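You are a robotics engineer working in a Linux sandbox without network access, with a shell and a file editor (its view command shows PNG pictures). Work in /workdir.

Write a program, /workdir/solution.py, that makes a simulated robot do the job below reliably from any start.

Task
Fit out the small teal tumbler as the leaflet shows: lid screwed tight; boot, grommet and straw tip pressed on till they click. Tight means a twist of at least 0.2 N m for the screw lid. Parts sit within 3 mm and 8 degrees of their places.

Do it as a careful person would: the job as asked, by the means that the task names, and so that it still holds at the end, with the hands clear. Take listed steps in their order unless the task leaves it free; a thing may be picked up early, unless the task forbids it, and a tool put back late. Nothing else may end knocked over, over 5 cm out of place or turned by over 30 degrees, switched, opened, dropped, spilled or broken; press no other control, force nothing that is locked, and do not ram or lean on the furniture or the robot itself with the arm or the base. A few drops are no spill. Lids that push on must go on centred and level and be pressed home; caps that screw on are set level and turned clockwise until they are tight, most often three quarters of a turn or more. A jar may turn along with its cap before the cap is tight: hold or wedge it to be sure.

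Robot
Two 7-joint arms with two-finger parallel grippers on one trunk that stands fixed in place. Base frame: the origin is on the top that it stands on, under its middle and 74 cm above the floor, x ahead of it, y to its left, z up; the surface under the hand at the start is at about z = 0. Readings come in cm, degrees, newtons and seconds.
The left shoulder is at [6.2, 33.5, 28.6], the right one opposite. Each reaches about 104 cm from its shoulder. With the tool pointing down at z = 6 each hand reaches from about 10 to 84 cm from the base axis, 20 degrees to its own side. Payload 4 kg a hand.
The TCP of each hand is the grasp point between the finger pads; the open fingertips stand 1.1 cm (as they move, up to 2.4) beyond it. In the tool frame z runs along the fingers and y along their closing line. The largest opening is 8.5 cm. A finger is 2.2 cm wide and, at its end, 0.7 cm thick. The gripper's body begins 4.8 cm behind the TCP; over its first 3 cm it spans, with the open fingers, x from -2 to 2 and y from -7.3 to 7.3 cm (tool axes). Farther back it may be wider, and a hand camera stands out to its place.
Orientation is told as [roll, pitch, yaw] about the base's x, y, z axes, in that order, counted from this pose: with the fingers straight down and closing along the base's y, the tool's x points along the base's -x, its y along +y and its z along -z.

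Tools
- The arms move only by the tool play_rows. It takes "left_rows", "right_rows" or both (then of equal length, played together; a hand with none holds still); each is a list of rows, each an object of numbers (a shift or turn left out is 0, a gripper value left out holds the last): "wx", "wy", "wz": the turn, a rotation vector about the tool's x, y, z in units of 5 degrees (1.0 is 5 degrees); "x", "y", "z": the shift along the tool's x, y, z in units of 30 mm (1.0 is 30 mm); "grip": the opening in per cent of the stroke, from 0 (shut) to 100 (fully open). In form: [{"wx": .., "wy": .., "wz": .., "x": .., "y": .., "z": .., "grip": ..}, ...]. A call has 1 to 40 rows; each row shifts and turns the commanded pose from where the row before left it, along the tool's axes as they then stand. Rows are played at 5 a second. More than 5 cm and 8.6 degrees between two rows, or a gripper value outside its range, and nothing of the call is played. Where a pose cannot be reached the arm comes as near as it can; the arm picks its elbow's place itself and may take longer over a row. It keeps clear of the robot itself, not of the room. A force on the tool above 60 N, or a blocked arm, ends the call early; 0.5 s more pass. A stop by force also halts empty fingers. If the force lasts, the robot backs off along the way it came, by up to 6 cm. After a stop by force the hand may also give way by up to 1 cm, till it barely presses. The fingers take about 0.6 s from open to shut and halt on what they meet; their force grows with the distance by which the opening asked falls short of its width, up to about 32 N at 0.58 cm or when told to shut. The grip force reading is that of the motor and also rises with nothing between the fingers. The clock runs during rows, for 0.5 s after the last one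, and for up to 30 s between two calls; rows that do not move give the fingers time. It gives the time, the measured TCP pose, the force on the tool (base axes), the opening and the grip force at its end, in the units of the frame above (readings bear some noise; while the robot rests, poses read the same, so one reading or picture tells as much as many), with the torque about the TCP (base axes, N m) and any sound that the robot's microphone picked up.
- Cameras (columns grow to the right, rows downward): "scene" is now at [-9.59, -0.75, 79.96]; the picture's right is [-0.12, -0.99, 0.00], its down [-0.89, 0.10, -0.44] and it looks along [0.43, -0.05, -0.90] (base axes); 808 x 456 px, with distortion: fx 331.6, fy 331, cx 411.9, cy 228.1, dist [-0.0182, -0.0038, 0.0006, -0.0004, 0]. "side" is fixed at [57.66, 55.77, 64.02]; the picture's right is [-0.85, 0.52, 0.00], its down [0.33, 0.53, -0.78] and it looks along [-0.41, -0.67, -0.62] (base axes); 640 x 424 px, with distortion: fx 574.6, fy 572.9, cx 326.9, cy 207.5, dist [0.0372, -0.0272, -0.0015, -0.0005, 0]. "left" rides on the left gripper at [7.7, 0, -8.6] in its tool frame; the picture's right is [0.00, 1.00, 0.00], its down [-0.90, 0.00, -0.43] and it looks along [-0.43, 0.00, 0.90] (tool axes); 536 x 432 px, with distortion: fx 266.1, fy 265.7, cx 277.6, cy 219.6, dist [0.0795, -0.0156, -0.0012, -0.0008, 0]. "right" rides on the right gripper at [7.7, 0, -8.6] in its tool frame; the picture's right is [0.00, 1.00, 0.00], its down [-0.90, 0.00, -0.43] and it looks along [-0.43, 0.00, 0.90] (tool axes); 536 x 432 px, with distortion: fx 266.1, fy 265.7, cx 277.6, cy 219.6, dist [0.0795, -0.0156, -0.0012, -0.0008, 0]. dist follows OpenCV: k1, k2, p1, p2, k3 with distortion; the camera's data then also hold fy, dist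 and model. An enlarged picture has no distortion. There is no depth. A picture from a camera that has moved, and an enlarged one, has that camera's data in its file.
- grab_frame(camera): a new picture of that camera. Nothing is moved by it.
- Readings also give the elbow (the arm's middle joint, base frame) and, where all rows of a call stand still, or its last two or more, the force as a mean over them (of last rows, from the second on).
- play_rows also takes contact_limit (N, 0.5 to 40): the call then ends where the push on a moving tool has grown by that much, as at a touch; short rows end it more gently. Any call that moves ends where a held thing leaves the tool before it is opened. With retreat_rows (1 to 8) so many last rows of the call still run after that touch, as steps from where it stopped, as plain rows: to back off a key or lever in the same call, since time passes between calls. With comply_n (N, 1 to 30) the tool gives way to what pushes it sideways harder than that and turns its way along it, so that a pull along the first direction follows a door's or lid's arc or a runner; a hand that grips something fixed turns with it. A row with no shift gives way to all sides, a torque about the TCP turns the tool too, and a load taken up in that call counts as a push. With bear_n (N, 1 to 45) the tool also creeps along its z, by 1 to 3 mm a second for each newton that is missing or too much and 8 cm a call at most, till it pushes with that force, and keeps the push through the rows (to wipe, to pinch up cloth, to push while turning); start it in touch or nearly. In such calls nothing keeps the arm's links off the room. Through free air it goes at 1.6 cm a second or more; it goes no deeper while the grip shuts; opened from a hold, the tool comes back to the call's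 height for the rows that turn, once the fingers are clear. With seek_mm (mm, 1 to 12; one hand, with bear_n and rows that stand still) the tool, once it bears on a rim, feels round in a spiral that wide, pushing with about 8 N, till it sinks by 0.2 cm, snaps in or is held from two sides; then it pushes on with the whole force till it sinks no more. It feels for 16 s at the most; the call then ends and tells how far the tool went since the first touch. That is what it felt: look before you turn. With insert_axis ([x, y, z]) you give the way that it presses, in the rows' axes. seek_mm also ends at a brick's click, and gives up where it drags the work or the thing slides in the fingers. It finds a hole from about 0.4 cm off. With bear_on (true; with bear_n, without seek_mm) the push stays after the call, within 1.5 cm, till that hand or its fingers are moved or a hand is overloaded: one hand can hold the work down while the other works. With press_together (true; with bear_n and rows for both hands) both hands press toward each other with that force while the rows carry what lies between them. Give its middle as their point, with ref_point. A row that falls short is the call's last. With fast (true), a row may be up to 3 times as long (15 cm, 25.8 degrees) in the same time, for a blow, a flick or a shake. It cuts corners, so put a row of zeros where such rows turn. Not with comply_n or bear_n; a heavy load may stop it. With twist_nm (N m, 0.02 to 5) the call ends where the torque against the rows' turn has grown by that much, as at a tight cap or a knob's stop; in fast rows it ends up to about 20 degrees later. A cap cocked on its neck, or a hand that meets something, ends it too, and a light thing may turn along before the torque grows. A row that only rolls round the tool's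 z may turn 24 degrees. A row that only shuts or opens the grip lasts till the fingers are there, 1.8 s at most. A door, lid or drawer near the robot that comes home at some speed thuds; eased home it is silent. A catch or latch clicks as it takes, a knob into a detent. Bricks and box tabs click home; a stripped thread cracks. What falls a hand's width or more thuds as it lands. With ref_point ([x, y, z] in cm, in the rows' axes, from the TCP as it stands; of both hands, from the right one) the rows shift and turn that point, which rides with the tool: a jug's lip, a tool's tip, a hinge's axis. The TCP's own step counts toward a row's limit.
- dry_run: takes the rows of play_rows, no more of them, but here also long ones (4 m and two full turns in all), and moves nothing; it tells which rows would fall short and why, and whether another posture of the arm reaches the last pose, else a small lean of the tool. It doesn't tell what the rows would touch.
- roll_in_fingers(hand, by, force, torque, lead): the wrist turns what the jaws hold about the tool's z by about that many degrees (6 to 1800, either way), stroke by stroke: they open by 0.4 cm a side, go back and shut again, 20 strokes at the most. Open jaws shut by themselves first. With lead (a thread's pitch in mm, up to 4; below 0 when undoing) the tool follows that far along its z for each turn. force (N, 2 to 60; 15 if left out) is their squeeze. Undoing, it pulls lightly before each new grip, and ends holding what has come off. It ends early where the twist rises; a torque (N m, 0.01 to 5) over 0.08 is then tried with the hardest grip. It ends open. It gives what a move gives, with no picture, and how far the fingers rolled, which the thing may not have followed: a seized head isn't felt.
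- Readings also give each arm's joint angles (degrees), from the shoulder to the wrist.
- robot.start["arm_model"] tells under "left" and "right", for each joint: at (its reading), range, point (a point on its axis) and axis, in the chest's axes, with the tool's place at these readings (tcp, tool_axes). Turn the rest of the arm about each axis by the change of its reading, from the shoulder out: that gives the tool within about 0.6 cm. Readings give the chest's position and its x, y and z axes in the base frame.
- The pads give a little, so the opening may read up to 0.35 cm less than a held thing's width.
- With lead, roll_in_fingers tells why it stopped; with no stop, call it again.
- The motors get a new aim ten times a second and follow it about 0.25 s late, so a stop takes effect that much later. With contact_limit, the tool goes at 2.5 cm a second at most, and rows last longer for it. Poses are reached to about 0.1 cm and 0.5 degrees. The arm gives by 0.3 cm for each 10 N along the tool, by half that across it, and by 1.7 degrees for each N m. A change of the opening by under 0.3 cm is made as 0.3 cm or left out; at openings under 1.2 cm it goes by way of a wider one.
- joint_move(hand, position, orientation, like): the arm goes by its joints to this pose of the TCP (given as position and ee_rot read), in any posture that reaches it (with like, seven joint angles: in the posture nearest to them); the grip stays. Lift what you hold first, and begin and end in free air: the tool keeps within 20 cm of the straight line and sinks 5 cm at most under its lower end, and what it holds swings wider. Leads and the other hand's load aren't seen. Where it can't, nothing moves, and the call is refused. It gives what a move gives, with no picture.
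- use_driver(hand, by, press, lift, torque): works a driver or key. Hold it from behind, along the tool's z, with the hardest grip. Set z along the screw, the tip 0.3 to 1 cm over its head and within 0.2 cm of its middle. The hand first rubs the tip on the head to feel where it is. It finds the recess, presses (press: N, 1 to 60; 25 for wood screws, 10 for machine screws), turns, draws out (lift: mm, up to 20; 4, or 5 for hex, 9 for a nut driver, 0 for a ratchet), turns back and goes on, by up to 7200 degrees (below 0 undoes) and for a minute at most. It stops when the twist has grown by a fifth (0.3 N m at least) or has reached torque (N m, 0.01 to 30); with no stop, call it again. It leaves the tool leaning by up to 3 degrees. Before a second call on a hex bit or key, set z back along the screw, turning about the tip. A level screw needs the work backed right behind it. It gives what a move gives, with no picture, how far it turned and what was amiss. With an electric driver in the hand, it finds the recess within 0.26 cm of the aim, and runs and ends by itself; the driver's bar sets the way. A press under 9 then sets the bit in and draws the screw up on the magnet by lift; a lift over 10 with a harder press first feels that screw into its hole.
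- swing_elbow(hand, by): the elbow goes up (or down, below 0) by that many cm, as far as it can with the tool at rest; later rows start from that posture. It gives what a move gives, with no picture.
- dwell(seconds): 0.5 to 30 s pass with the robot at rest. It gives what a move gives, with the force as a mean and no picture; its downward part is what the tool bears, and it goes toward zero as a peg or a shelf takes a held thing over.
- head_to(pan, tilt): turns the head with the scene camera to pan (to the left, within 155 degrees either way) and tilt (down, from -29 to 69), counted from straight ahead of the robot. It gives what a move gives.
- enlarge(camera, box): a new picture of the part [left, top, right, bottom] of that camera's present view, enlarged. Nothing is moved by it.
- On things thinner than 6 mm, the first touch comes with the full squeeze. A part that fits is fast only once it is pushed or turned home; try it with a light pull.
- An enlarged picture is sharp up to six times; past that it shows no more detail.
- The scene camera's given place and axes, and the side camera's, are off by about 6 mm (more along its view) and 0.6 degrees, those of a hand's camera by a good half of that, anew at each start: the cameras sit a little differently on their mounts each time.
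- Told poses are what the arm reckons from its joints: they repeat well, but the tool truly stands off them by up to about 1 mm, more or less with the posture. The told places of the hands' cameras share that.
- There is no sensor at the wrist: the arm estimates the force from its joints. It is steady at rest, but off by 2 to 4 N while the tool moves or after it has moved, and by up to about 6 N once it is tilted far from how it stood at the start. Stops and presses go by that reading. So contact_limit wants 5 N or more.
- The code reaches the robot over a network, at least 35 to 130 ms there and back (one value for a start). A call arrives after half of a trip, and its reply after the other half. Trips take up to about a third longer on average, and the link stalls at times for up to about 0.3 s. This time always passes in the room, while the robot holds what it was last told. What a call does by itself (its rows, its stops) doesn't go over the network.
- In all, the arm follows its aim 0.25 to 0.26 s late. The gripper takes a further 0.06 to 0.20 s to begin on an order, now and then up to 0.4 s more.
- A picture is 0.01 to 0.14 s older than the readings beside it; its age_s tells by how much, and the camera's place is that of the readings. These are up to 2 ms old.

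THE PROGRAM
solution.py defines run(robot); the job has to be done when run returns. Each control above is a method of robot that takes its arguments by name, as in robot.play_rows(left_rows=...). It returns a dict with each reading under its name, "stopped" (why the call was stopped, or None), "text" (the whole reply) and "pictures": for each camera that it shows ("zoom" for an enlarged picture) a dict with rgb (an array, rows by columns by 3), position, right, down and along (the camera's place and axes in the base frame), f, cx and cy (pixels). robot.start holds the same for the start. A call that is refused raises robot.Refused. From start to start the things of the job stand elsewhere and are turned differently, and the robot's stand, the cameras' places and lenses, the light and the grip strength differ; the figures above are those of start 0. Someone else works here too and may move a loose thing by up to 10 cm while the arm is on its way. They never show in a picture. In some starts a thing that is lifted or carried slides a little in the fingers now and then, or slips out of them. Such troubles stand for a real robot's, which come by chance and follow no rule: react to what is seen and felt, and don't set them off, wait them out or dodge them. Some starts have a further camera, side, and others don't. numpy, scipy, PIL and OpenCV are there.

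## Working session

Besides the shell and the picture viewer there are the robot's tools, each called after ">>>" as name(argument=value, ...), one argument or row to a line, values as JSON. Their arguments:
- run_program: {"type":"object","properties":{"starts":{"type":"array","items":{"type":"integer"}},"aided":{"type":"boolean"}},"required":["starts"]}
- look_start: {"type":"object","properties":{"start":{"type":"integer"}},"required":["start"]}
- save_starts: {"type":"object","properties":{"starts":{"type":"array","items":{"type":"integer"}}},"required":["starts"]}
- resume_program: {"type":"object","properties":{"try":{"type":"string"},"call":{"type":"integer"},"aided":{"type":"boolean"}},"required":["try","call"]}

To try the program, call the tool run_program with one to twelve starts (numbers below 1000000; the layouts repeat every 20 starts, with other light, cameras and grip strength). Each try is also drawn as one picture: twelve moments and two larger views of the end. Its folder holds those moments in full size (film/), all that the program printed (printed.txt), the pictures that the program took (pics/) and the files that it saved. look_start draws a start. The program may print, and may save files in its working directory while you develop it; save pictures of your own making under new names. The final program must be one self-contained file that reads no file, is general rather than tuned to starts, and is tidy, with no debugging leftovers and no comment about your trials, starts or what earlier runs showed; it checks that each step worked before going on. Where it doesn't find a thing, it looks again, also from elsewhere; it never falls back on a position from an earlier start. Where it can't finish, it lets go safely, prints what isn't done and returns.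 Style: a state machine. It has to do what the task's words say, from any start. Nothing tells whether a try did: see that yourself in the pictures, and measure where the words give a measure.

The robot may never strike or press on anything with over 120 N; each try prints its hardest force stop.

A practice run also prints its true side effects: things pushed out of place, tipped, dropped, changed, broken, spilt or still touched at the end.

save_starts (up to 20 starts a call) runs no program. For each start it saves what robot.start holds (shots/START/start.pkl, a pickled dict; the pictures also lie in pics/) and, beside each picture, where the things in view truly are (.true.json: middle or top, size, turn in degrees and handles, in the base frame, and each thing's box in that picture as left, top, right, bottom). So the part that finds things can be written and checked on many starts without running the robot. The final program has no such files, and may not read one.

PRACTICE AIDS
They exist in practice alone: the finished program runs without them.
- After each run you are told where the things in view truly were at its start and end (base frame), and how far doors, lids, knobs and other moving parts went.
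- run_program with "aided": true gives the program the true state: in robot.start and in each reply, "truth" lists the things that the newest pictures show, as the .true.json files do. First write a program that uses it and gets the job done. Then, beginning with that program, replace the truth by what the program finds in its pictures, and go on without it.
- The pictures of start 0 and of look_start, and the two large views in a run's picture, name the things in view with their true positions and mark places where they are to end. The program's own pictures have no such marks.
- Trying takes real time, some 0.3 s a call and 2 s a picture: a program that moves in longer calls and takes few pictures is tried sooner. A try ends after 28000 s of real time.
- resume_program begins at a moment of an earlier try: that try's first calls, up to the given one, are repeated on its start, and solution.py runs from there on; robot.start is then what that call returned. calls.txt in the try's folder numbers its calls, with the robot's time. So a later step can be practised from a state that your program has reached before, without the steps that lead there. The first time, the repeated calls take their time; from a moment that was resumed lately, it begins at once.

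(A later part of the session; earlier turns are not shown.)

View /workdir/w/m.png

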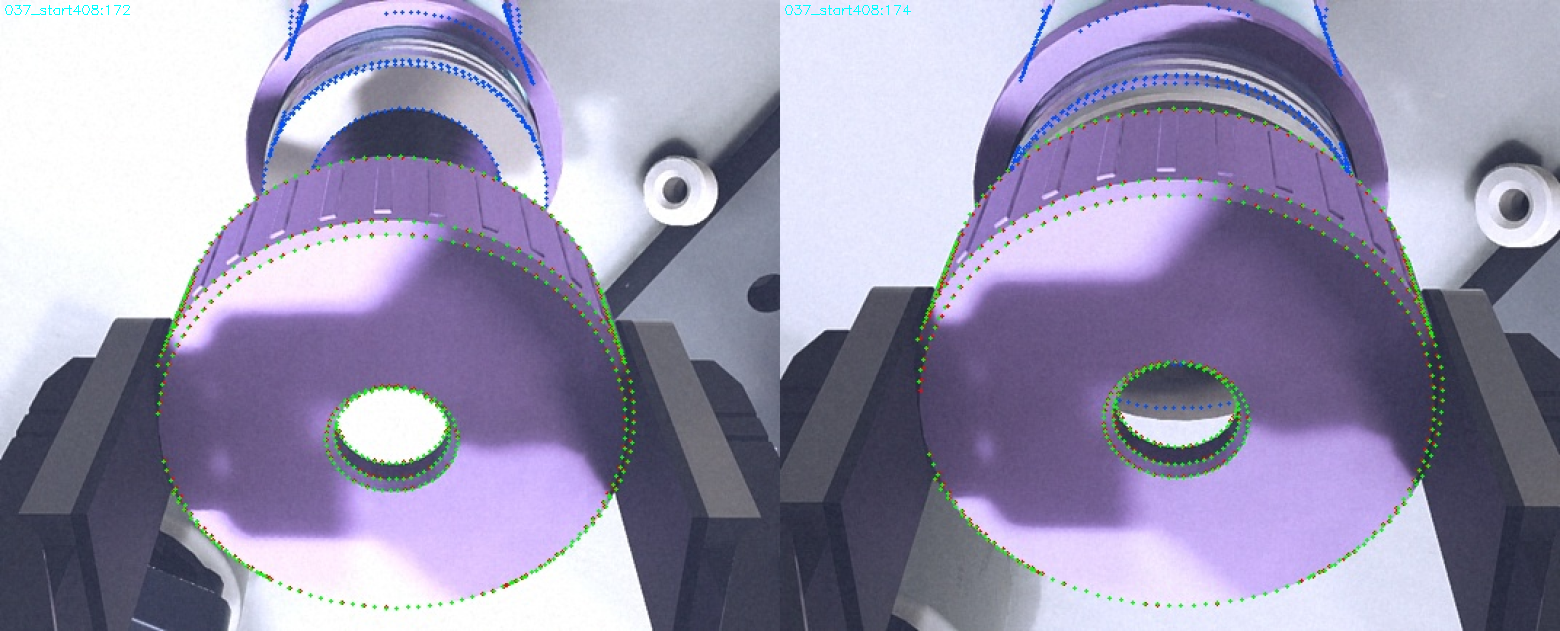

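```bash
cd /workdir; ls; ls src w dev; wc src/*; cat build.sh
```

```text
__pycache__
build.sh
dev
mont.py
pics
runs
shots
show.sh
solution.py
src
start0
w
dev:
collect.py
collect2.py
drop.py
e1.py
e10.py
e11.py
e2.py
e3.py
e4.py
e5.py
e6.py
e7.py
e8.py
e9.py
ecommon.py
harness.py
kin.py
lib0.py
xroom.py

src:
00_head.py
10_geometry.py
20_kinematics.py
30_shapes.py
40_vision.py
42_things.py
44_find.py
46_room.py
50_arm.py
60_plans.py
70_job.py

w:
a.png
a1.py
a2.py
all.txt
b.png
cal.pkl
cal.py
dm.py
e.py
e1.py
e2.py
e27.py
e28.py
e29.py
e3.py
e30.py
e31.py
e32.py
e33.py
e34.py
e35.py
e4.py
e5.py
ed.py
fm.py
grid.png
k.py
lay.py
leaf.png
lg.sh
m.png
m1.png
pm.py
s1.py
s2.py
s3.py
src_before_027
src_before_032
st.py
stat.py
t1.py
t10.py
t11.py
t12.py
t13.py
t14.py
t15.py
t16.py
t17.py
t18.py
t19.py
t2.py
t20.py
t21.py
t22.py
t23.py
t24.py
t3.py
t4.py
t5.py
t6.py
t7.py
t8.py
t9.py
topview.py
truthlib.py
vt.py
vw.py
x.py
    20     58    434 src/00_head.py
    90    405   2911 src/10_geometry.py
   107    774   4970 src/20_kinematics.py
   184   1067   8448 src/30_shapes.py
   219   1297  10882 src/40_vision.py
   186   1358  10851 src/42_things.py
    93    605   4992 src/44_find.py
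   299   2012  16208 src/46_room.py
   333   1743  15864 src/50_arm.py
   289   2004  16740 src/60_plans.py
   615   3098  28631 src/70_job.py
  2435  14421 120931 total
#!/bin/bash
# build.sh [dev [RUN:CALL|- [stop expression] [extra file]]]
cd /workdir; cat src/*.py > solution.py
if [ "$1" = dev ]; then
  cat dev/harness.py >> solution.py
  if [ -n "$2" ] && [ "$2" != - ]; then
    f=$(ls -t runs/${2%:*}*/state_$(printf %04d ${2#*:})_*.pkl | head -1); echo $f
    python3 -c "import zlib,base64,sys; print('\n_RESUME =',base64.b64encode(zlib.compress(open('$f','rb').read())))" >> solution.py
  fi
  [ -n "$3" ] && printf '\n_STOP = """%s"""\n' "$3" >> solution.py
  [ -n "$4" ] && cat "$4" >> solution.py
fi
python3 -m py_compile solution.py && wc -l solution.py
```

```bash
cd /workdir; cat src/70_job.py | head -330
```

```text
# --------------------------------------------------------------------------- the job

State = enum.Enum('State', 'PREPARE SURVEY SEARCH NEXT INSPECT SWEEP PICK HAND_OVER LINE_UP '
                           'INSERT PRESS STRAIGHTEN RUN_DOWN TIGHTEN CHECK STRIP LAY_DOWN RECOVER FINISH GIVE_UP END')
HEAD_PANS = (0, 0, 12, -12)
SEARCH_SPOTS = [(x, y, 0) for x in (18, 38) for y in (-32, -16, 0, 16, 32)]       # y from between the boards
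PATIENCE = 12               # troubles with one part before the job is given up
LID_START = 0.45            # how far above its place the lid sits on the thread's start
PECKS = [(0, 0), (.14, 0), (-.14, 0), (0, .14), (0, -.14)]      # tried in turn where a part catches
TWISTS = (0.3, 0.45)        # N m, with a margin over the 0.2 that the lid needs


class Job:
    """The state machine. Each state is a method that returns the next state."""

    def __init__(self, robot):
        self.link, self.room = Link(robot), Room()
        self.arms = [Arm(self.link, side, self.room) for side in SIDES]
        self.arms[0].other, self.arms[1].other = self.arms[::-1]
        self.state = State.PREPARE
        self.scene_error = np.eye(4)        # how the scene camera truly sits
        self.part = self.room.parts[0]      # the part in work ...
        self.arm = self.arms[0]             # ... and the arm that works on it
        self.place = np.eye(4)              # where the lined-up part is to go
        self.entry = 0.                     # how far above that it enters, and ...
        self.mouth = np.zeros(2)            # ... how far aside
        self.catches = self.pinches = 0
        self.stripping = False              # do parts have to come off, as the straw stands on its head?
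        self.unsure = False                 # has one look shown a fault that a second has to confirm?
        self.clicks = 0                     # clicks heard before this part came near its place
        self.tight = False
        self.troubles = 0
        self.doubts = []

    def run(self):
        while self.state is not State.END:
            for arm in self.arms:
                arm.whim = min(self.troubles, 4.)
            try:
                self.state = getattr(self, self.state.name.lower())()
            except (Trouble, ValueError) as trouble:
                self.complain(trouble)
                self.state = State.RECOVER
            if self.troubles > PATIENCE and self.state not in (State.FINISH, State.END):
                self.state = State.GIVE_UP
        left = [part.name for part in self.room.parts if not part.fitted]
        print('Not done: ' + ', '.join(left) if left else 'The tumbler is fitted out.')

    def complain(self, trouble):
        print(f'{self.part.name}: {trouble}')
        self.troubles += 1

    # ---- getting to know the table

    def prepare(self):
        for arm in self.arms:
            arm.rest()
        for arm in self.arms:
            arm.calibrate()
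        return State.SURVEY

    def survey(self):
        """Finds what is missing with the scene camera."""
        room = self.room
        for arm in self.arms:
            arm.rest()
        self.link.call('head_to', pan=HEAD_PANS[self.troubles % len(HEAD_PANS)], tilt=64)
        scene = Camera(self.link, 'scene')
        scene.error = self.scene_error
        whole = scene.look(scene.first_place, [(10, 55, 0), (10, -55, 0), (80, 0, 32)], 6.)
        if not room.fixtures_stand(whole):
            room.find_fixtures(whole)
            boards = sorted(room.boards, key=lambda board: -board.pose[1, 3])
            views = [arm.look(around(board.middle(), 15.)) for arm, board in zip(self.arms, boards)]
            whole.camera = room.align(views) @ whole.camera
        scene.error = self.scene_error = inv(scene.first_place) @ whole.camera
        half = np.array([(10, 21, 2), (29, -9, 2), (29, 51, 2), (43, 21, 19)])
        views = [scene.look(scene.first_place, half * (1, sign, 1), 6.) for sign in SIDES.values()]
        boot = room.named['boot']
        if room.fitted() and not room.find_cup(views):
            if room.stack() != [boot]:
                raise Trouble('the tumbler is not seen standing')
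            boot.fitted = False
        if room.stack() == [boot]:
            boot.fitted = self.boot_is_ready(slack=1.5)
        taken = room.stack() + [arm.part for arm in self.arms] + [part for part in room.mistakes if part.pose is None]
        room.survey(views, [part for part in room.parts if part not in taken])
        return State.NEXT

    def lost(self):
        """The parts that have to be found now: the one in work, and tall ones that an arm might hit."""
        held = [arm.part for arm in self.arms]
        return [part for part in self.room.parts
                if part.pose is None and part not in held and (part is self.part or part.top > 10)]

    def search(self):
        """Looks for a lost part from above, all over the table, with the hand cameras."""
        room, part = self.room, self.lost()[0]
        spots = list(SEARCH_SPOTS + room.middle() * (0, 1, 0)) + [part.foot] * part.foot.any().item()
        for spot in sorted(spots, key=lambda spot: norm(spot - part.foot)):
            arm = self.look_down(spot, (21., 25., 30.))
            fit = room.look_for(part, [arm.look(around(spot, 14.))], part.rests, count=6)
            if fit and fit.merit > 0.45:
                room.note(part, room.settled(part, fit))
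                return State.NEXT
        room.mistakes.clear()
        if part is self.part:
            self.suspect_on_cup()
        raise Trouble(f'the {part.name} is nowhere to be seen')

    def suspect_on_cup(self):
        """Has the part in work looked for on the tumbler, where it may have dropped."""
        if self.room.fitted():
            self.place, self.entry = socket(self.room, self.part)
            self.part.pose, self.room.placed = self.place.copy(), self.part

    def look_down(self, point, heights, part=None):
        arm, joints, tool = plan_look(self.room, self.arms, point, heights, part)
        arm.other.rest()
        arm.travel(joints, tool)
        arm.grip(STROKE)
        return arm

    def next(self):
        left = [part for part in self.room.parts if not part.fitted]
        if not left:
            return State.FINISH
        if left[0] is not self.part:
            self.part, self.doubts = left[0], []
            self.troubles = self.catches = self.pinches = 0
        laden = [arm for arm in self.arms if arm.part]
        if laden:
            self.arm = laden[0]
            return State.LINE_UP if self.arm.part is self.part and not self.stripping else State.LAY_DOWN
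        if self.stripping:
            return State.STRIP
        if self.room.placed:
            return State.CHECK
        return State.SEARCH if self.lost() else State.INSPECT

    def inspect(self):
        """Measures from above how the part lies."""
        room, part = self.room, self.part
        middle = part.middle()
        self.arm = arm = self.look_down(np.r_[middle[:2], part.heights(part.pose).max()], (7.5, 11., 16.), part)
        wide = arm.look(around(middle, part.radius + 7))
        room.review(wide, middle, [part])
        for reach in (2. + part.radius / 2, 13.):
            fit = room.look_for(part, [wide], part.rests, (middle, reach), count=8)
            if fit and fit.merit > 0.3 and part.radius < 2.5:
                spot = part.middle(fit.pose)
                fit = room.look_for(part, [arm.look(around(spot, 3.), 6.)], part.rests, (spot, 2.), count=10)
            if fit and fit.merit > 0.42:
                break
        else:
            room.mistakes.setdefault(part, []).append(middle)
            part.pose = None
            raise Trouble('it is not where it was seen')
        room.note(part, room.settled(part, fit))
        part.mark(part.pose)
        if norm(part.middle() - middle) > 3:
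            self.complain('it lies elsewhere')
            return State.INSPECT
        if part.name == 'boot' and self.boot_is_ready():
            part.pose, part.fitted = upright(part.pose, 0.), True
            return State.NEXT
        return State.PICK

    def boot_is_ready(self, slack=0.5):
        """Does the boot stand on the table, with room to work all round?"""
        boot = self.room.named['boot']
        x, y, z = spot = boot.pose[:3, 3]
        if between(boot.pose[:3, 2], UP) > 5 or abs(z) > 0.5:
            return False
        here, best = self.room.crowding(np.array([spot, socket(self.room, boot)[0][:3, 3]]), 3., [boot])
        return 15 < x < 42 and abs(y) < 31 and here < best + slack

    # ---- taking a part

    def pick(self):
        room, part = self.room, self.part
        way = plan_pick(room, self.arms, part, self.doubts)
        if way is None:
            self.complain('no hand can take it where it lies')
            return State.CHECK if room.placed else State.SWEEP
        self.doubts.append(way)
        self.arm = arm = way.arm
        arm.other.rest()
        arm.grip(way.grasp.opening)
        arm.travel(way.joints, way.start)
        view = arm.look(around(carry(way.pose, part.hull), 1.))
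        slack = (.3, .3, .2, 3., 3., 3.) if room.placed else at_rest(way.pose, .3)
        fit = refit(part, way.pose, [view], slack, room.screens([part]), 2000, 0.3)
        if fit.merit < 0.4:
            raise Trouble('it has moved')
        tool = fit.pose @ way.grip
        part.pose = fit.pose
        arm.move(tool @ shift(z=-norm(way.start[:3, 3] - tool[:3, 3])))
        arm.move(tool, step=0.5, contact_limit=7)
        arm.take(part, way.grasp, inv(arm.pose) @ fit.pose)
        lift = (self.entry + 3) * UP if room.placed else self.way_out(arm)
        part.pose = room.placed = None
        arm.move(shift(*lift) @ arm.aim, step=0.5, contact_limit=15)
        if not arm.holds():
            raise Trouble('it slipped out of the fingers')
        return State.NEXT if way.fits or self.stripping else State.HAND_OVER

    def sweep(self):
        """Pushes the part to a freer place with shut fingertips."""
        arm, joints, (above, behind, _, end, _) = plan_sweep(self.room, self.arms, self.part)
        arm.other.rest()
        arm.grip(0)
        arm.travel(joints, above)
        if not arm.feel(behind, 0.3):
            arm.feel(end, 0.4)
            self.part.pose = shift(*(arm.pose - behind)[:2, 3]) @ self.part.pose
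            self.part.mark(self.part.pose)
        arm.glide(shift(z=3.) @ arm.aim)
        return State.INSPECT

    def way_out(self, arm):
        """The lift that keeps the part and the hand farthest from their neighbours."""
        lifts = np.concatenate([[4 * UP], spin(np.tile([1.5, 4.], (8, 1)), np.arange(8) * np.pi / 4)])
        if arm.part.in_holder():
            return lifts[0]
        steps = shift(*np.moveaxis(lifts[:, None] * np.array([.3, .6, 1.])[:, None], -1, 0))
        gaps = gap_to_solids(place_balls(steps @ arm.pose, arm.tool_balls()), self.room.solids([arm.part]))
        return lifts[np.argmax(np.minimum(gaps, 1.).mean(1) + 0.1 * (lifts[:, 0] ** 2 + lifts[:, 1] ** 2 == 0))]

    def hand_over(self):
        """The other hand takes the part by its top."""
        giver, taker, part = self.arm, self.arm.other, self.part
        giver.see_hold(giver.look(giver.load_points()))
        plan = plan_meeting(self.room, giver, 5.)
        if plan is None:
            return State.LAY_DOWN
        giver.travel(plan.joints[giver], plan.poses[giver])
        taker.grip(plan.way.grasp.opening)
        taker.travel(plan.joints[taker], plan.poses[taker])
        if not giver.holds():
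            raise Trouble('it slipped out of the fingers')
        giver.see_hold(taker.look(giver.load_points()), (.25, .25, .25))
        pose = giver.pose @ giver.hold @ plan.way.flip
        taker.move(pose @ plan.way.grip @ shift(z=-3))
        taker.move(pose @ plan.way.grip, step=0.5, contact_limit=8)
        taker.take(part, plan.way.grasp, inv(taker.pose) @ pose)
        self.arm = taker
        giver.let_go()
        giver.back_off(6)
        return State.LINE_UP

    # ---- putting it on

    def line_up(self):
        """Brings the part over its place, and corrects for what the camera shows."""
        room, arm, part = self.room, self.arm, self.part
        arm.other.rest()
        self.place, self.entry = socket(room, part)
        hover, joints, cost = plan_place(room, arm, part, arm.grasp, arm.hold, self.place, self.entry)
        if not np.isfinite(cost) or between(arm.hold[:3, 2], -UP) > 40:
            return State.HAND_OVER
        self.place = self.place @ turn('z', azimuth((hover @ arm.hold)[:3, 0]))
        self.clicks = self.link.clicks
        arm.travel(joints, hover)
        self.mouth = np.zeros(2)
        for gap in (HOVER, 1.2):
            arm.move(self.tool_over(self.entry + gap))
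            if not arm.holds():
                raise Trouble('it slipped out of the fingers')
            mouth = around(self.place[:3, 3] + (self.entry - 0.5) * UP, 3.8)
            whole = gap == HOVER or part.top < 5
            view = arm.look(np.r_[mouth, arm.load_points()] if whole else mouth, 5.)
            if whole:
                arm.see_hold(view)
            if room.fitted():
                self.see_place(view, arm.load(), 0.6 if gap == HOVER else 0.15)
        return State.INSERT

    def tool_over(self, height):
        """The tool's pose that holds the part level at that height over its place."""
        hold = self.arm.hold
        aside = self.mouth * np.clip(height - self.entry + 2, 0, 1)
        return shift(*aside, height) @ self.place @ inv(levelled(hold, hold[:3, 3], 1.5))

    def see_cup(self, view, screens, slack):
        """Corrects the tumbler's place by a hand camera's view."""
        self.room.move_cup(self.room.cup_shift(view, screens, slack))
        self.place[:2, 3] = self.room.named['boot'].pose[:2, 3]

    def see_lean(self, view, parts, screens):
        """Measures how the straw, with the tip if that is among the parts, leans. Tells whether it is there."""
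        axes = shift(*self.room.named['grommet'].middle())
        fit = Fit(figures(parts), np.eye(4), [view], axes,
                  (.02, .02, .01, 3., 3., 0.), screens + self.room.screens(parts)).search().polish()
        for part in parts if fit.score > 0.5 else ():
            part.pose = fit.pose @ part.pose
        return fit.score > 0.3 or fit.shown < 0.2

    def see_place(self, view, screens, slack):
        self.see_cup(view, screens, slack)
        straw = self.room.named['straw']
        if straw.fitted:
            if not self.see_lean(view, [straw], screens):
                raise Trouble('the straw is not where it was')
            self.mouth = carry(straw.pose, straw.top * UP[None])[0, :2] - self.place[:2, 3]

    def height(self):
        """How far the held part is above its place."""
        return (self.arm.pose @ self.arm.hold)[2, 3] - self.place[2, 3]

    def clicked(self):
        return self.link.clicks > self.clicks

    def insert(self):
        """Lowers the part till it bears, and presses a push fit home."""
        arm, part = self.arm, self.part
        first_touch = LID_START if part.name == 'lid' else 0.5 if part.click is not None else 0.
        peck = shift(*arm.aim[:2, :2] @ PECKS[self.catches % len(PECKS)])
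        aside = peck @ arm.poise(peck @ self.tool_over(self.entry + 0.4 + part.slant / 20), arm.hold[:3, 3])
        if part.slant:
            self.hook_over(aside)
        for height, step in ((self.entry - 1., 0.2), (first_touch + 0.7, 0.5), (-0.5, 0.2)):
            if not 0 <= height < 0.6 and height < self.height() and arm.feel(aside @ self.tool_over(height), step):
                break
        if not arm.holds():
            raise Trouble('it slipped out of the fingers')
        if self.height() < first_touch + 0.35 and part.click is not None:
            self.push(arm, 24.)
        if not self.clicked() and self.height() > (first_touch + 0.35 if part.click is None else 0.3):
            self.catches += 1
```

```bash
cd /workdir; sed -n 331,620p src/70_job.py; cat src/00_head.py
```

```text
            self.complain('it catches on the way in')
            arm.glide(aside @ self.tool_over(self.entry + 2), step=1.)
            return State.LINE_UP
        part.pose = shift(*self.mouth * (part.name == 'tip'), first_touch * (not self.clicked())) @ self.place
        self.room.placed = part if part.name != 'boot' else None
        arm.let_go()
        arm.glide(shift(z=max(4., self.entry + 2) if part.top < 10 else 4.) @ arm.aim, step=1.)
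        self.troubles += not self.room.placed
        return State.CHECK if self.room.placed else State.INSPECT

    def hook_over(self, aside):
        """Brings a ring down over the neck with one side low, so that it cannot catch on the rim."""
        for height, ahead in ((0.8, 0.25), (0.05, 0.25), (0., -0.12), (-0.55, -0.12)):
            tool = aside @ self.tool_over(self.entry + height)
            ring = frame((tool @ self.arm.hold)[:3, 3], UP, tool[:3, 0])
            if self.arm.feel(ring @ shift(ahead) @ turn('y', self.part.slant) @ inv(ring) @ tool, 0.25):
                return

    def push(self, arm, most):
        """Presses down in small steps till the click comes."""
        for _ in range(14):
            if self.clicked() or arm.reading('force')[2] > most:
                break
            arm.glide(shift(z=-0.12) @ arm.aim)

    def press(self):
        """Presses a push fit home with the fingertips on its top."""
        part = self.part
        opening = max(0., 2 * part.click - PAD_THICKNESS)
        tools = shift(*part.pose[:3, 3]) @ shift(z=part.top + fingertip(opening)) @ turn('z', SPINS) @ HANG
        runs = shift(z=[2., -1.]) @ tools[:, None]
        solids = self.room.solids(self.room.stack())
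        arm, index, joints = best_arm(self.arms, runs, 0 * SPINS, solids, 'press it', travel=1 / 50)
        self.arm = arm
        arm.other.rest()
        arm.grip(opening)
        arm.travel(joints, runs[index, 0])
        arm.glide(runs[index, 1], step=0.2, contact_limit=6)
        self.push(arm, 36.)
        home = arm.pose[2, 3] < self.place[2, 3] + part.top + fingertip(opening) + 0.2
        arm.move(runs[index, 0])
        if not self.clicked():
            self.stripping = home and part.name == 'tip'
            raise Trouble('it does not click')
        part.pose = shift(*part.pose[:2, 3], self.place[2, 3])
        return State.CHECK

    def check(self):
        """Looks whether the part sits as it should."""
        room, part = self.room, self.part
        top = max(part.heights(part.pose).max(), self.place[2, 3] + self.entry)
        self.arm = arm = self.look_down(np.r_[part.pose[:2, 3], top], (5., 8., 12.), part)
        view = arm.look(around(np.r_[part.pose[:2, 3], top - 2], 7. if part.name == 'handle' else 4.5))
        self.see_cup(view, part.figure(), 0.4)
        stem = {'straw': [part], 'tip': [room.named['straw'], part]}.get(part.name)
        if stem:
            self.see_lean(view, stem, [])
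        if part.name in ('straw', 'daisy'):
            self.see_handle()
        if not (self.clicked() and part.click is not None):
            pose = room.look_on_cup(part, view)
            fault = 'it is not seen in its place' if pose is None else self.fault(pose)
            self.unsure = bool(fault) and not self.unsure
            if fault:
                self.complain(fault)
            if self.unsure:
                return State.CHECK
            part.pose = pose
            if pose is None:
                room.placed = None
                return State.SURVEY
            if fault:
                return State.PICK
        if part.click is not None and not self.clicked():
            return State.PRESS
        if part.name == 'lid' and not self.tight:
            return State.RUN_DOWN if part.pose[2, 3] > self.place[2, 3] + 0.2 else State.TIGHTEN
        part.pose = shift(z=self.place[2, 3] - part.pose[2, 3]) @ part.pose
        if not stem:
            part.pose = upright(shift(*self.place[:3, 3] - part.pose[:3, 3]) @ part.pose, self.place[2, 3])
        elif self.pinches < 3 and between(stem[0].pose[:3, 2], UP) > (2.2 if self.pinches or part is stem[0] else 0):
            return State.STRAIGHTEN
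        part.fitted, room.placed = True, None
        return State.NEXT

    def fault(self, pose):
        """What is wrong, if anything, with the part sitting on the tumbler in that pose."""
        part, offset = self.part, pose[:3, 3] - self.place[:3, 3]
        home = self.tight if part.name == 'lid' else part.click is None
        if between(pose[:3, 2], UP) > 7.5:
            return 'it sits askew'
        if offset[2] > (0.28 if home else 0.8):
            return 'it sits too high'
        if norm(offset[:2]) > {'straw': 2., 'tip': 0.7}.get(part.name, 0.28):
            return 'it sits off centre'
        if part.name == 'daisy' and abs(wrap(azimuth((inv(self.room.named['handle'].pose) @ pose)[:3, 0]), 60)) > 5:
            return 'no petal points along the handle'
        return None

    def straighten(self):
        """Stands the straw upright by two pinches, crosswise and centred on the tumbler's axis."""
        room, part = self.room, self.part
        self.pinches += 1
        height = (17.9 if part.name == 'tip' else 15.6) + fingertip(1.)
        tools = shift(*self.place[:2, 3], height) @ turn('z', SPINS) @ HANG
        runs = tools[:, None] @ np.array([shift(z=-5.), np.eye(4), turn('z', 90)])
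        solids = room.solids(room.stack())
        arm, index, joints = best_arm(self.arms, runs, 0 * SPINS, solids, 'stand the straw upright', travel=1 / 50)
        self.arm = arm
        arm.other.rest()
        arm.grip(4.)
        arm.travel(joints, runs[index, 0])
        seen = []
        for tool in runs[index, 1:]:
            arm.move(shift(z=0.6) @ tool, step=1.)
            self.see_cup(arm.look(around(room.named['grommet'].middle(), 4.)), part.figure(), 0.15)
            seen.append(complex(*self.place[:2, 3]))
        axis = (seen[1] + 1j * seen[0]) / (1 + 1j)      # the camera's error has turned with the hand
        for tool in runs[index, :0:-1]:
            tool[:2, 3] = axis.real, axis.imag
            arm.poise(tool, 1.5 * UP)
            arm.grip(0)
            arm.grip(4.)
        arm.back_off(5)
        for piece in (room.named['straw'], part):
            piece.pose = shift(*self.place[:2, 3], self.place[2, 3] + piece.seat - part.seat)
        return State.CHECK

    # ---- the lid

    def run_down(self):
        """Screws the lid down; the tumbler turns along at the end."""
        for _ in range(2):
            self.turn_lid(STROKE_ANGLE)
        self.see_handle()
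        return State.TIGHTEN

    def turn_lid(self, sweep):
        """Turns the lid clockwise in one stroke of the wrist, bearing on it."""
        lid = self.part
        arm, joints, start = plan_turn(self.room, self.arms, sweep)
        self.arm = arm
        arm.other.rest()
        arm.grip(lid.grasps[0].opening)
        arm.travel(joints, start)
        self.onto_lid(arm)
        arm.take(lid, lid.grasps[0], inv(arm.pose) @ lid.pose)
        arm.play([{'wz': 2.}] * int(sweep / 10), bear_n=8)
        arm.aim = arm.pose
        lid.pose = shift(z=max(-LID_START / 2, self.place[2, 3] - lid.pose[2, 3])) @ lid.pose
        arm.let_go()
        arm.back_off(3.5)

    def onto_lid(self, arm):
        """Looks at the lid from just above it and comes down round it."""
        lid = self.part
        fit = refit(lid, lid.pose, [arm.look(around(lid.middle(), 4.))], (.4, .4, .05, .5, .5, 0.), tries=2000)
        if fit.merit < 0.35:
            raise Trouble('the tumbler is not where it was')
        self.room.move_cup(shift(*fit.step[:2]))
        goal = arm.aim @ shift(z=3.5)
        goal[:2, 3] = lid.pose[:2, 3]
        arm.move(goal @ shift(z=-2.5))
        arm.move(goal, step=0.5, contact_limit=7)

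    def see_handle(self):
        """Finds where the handle points, as it may have turned."""
        room, handle = self.room, self.room.named['handle']
        top = max(part.heights(part.pose).max() for part in room.stack())
        for _ in range(3):
            arm = self.look_down(np.r_[handle.pose[:2, 3], top], (5., 8., 12.), handle)
            view = arm.look(around(handle.pose[:3, 3] - 2 * UP, 7.5))
            aside = room.cup_shift(view, self.part.figure(), 0.4)
            pose = aim_bow(handle, aside @ handle.pose, view, room.screens([handle]))
            if pose is not None:
                handle.pose = shift(*handle.pose[:3, 3]) @ turn('z', azimuth(pose[:3, 0]))
                return
            handle.pose = handle.pose @ turn('z', 120)
        raise Trouble('the handle is not in sight')

    def tighten(self):
        """One hand steadies the tumbler while the other twists the lid tight."""
        room, lid, sweep = self.room, self.part, 48.
        plan = plan_tightening(room, self.arms, sweep)
        if plan is None:
            self.complain('the handle is in the way of a steadying hand')
            self.turn_lid(70.)
            self.see_handle()
            return State.TIGHTEN
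        holder, turner = plan.holder, plan.holder.other
        turner.rest()
        holder.grip(7.8)
        holder.travel(plan.clasp_joints, plan.clasp[0])
        turner.grip(lid.grasps[0].opening)
        turner.travel(plan.twist_joints, plan.twist[0])
        before = lid.pose[:3, 3]
        self.onto_lid(turner)
        clasp = shift(*lid.pose[:3, 3] - before) @ plan.clasp
        holder.move(clasp[0])
        holder.move(clasp[-1], step=0.5, contact_limit=8)
        if abs(holder.grip(0) - 5.7) > 0.5:
            raise Trouble('the steadying hand missed the tumbler')
        start = turner.aim
        for _ in range(12):
            turner.take(lid, lid.grasps[0], inv(turner.pose) @ lid.pose)
            self.tight = bool(turner.play([{'wz': 0.4}] * int(sweep / 2 - 6), twist_nm=TWISTS[0])['stopped'])
            if self.tight:
                turner.play([{'wz': 0.4}] * 6, twist_nm=TWISTS[1])
            turner.aim = turner.pose
            turner.let_go()
            if self.tight:
                break
            turner.move(start)
        holder.grip(7.8)
        holder.back_off(7)
        turner.back_off(4)
        turner.rest()
        holder.rest()
        if not self.tight:
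            raise Trouble('it does not get tight')
        lid.pose = shift(*lid.pose[:2, 3], self.place[2, 3])
        return State.CHECK

    # ---- when something has gone wrong

    def strip(self):
        """Takes the topmost part off again: the tip clicks on one end of the straw only."""
        self.part = part = self.room.placed = self.room.stack()[-1]
        part.fitted = False
        self.place, self.entry = socket(self.room, part)
        if part.name == 'straw':
            part.pose, self.stripping = part.pose @ part.flip, False
        return State.PICK

    def lay_down(self):
        self.troubles += 1
        self.put_down(self.arm)
        return State.NEXT

    def put_down(self, arm):
        """Puts the held part down at a free place."""
        arm.other.rest()
        joints, (above, down) = plan_lay(self.room, arm)
        arm.travel(joints, above)
        arm.feel(down, 0.25)
        arm.part.pose = arm.pose @ arm.hold
        arm.part.mark(arm.part.pose)
        arm.let_go()
        arm.back_off(5)

    def recover(self):
        """Frees the hands, so that the table can be looked at afresh."""
        room = self.room
        for arm in self.arms:
            arm.aim = arm.pose
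            if arm.part and not room.placed and not arm.squeeze():
                arm.part.pose = None
                arm.part.mark(arm.pose @ arm.hold)
                if room.fitted() and norm(arm.part.foot[:2] - room.named['boot'].pose[:2, 3]) < 2.5:
                    self.suspect_on_cup()
            if room.placed or not (arm.part and arm.holds()):
                arm.part = None
                arm.grip(max(arm.opening + 1.8, 3.))
        for arm in sorted(self.arms, key=lambda arm: arm.part is not None):
            arm.retreat()
        return State.SURVEY if all(arm.camera for arm in self.arms) else State.PREPARE

    def give_up(self):
        """Puts down whatever the hands hold."""
        for arm in self.arms * 3:
            with contextlib.suppress(Trouble):
                self.recover()
                if arm.part:
                    self.put_down(arm)
        return State.FINISH

    def finish(self):
        for arm in self.arms * 2:
            with contextlib.suppress(Trouble):
                arm.rest()
        return State.END


def run(robot):
    Job(robot).run()
"""Fits out the teal tumbler as its leaflet shows."""
import contextlib
import copy
import enum
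import functools
import warnings
from types import SimpleNamespace

import cv2
import numpy as np
from numpy.linalg import inv, norm
from scipy.sparse.csgraph import dijkstra
from scipy.spatial import cKDTree
from scipy.spatial.transform import Rotation


class Trouble(Exception):
    """A step went wrong and has to be begun anew."""
```

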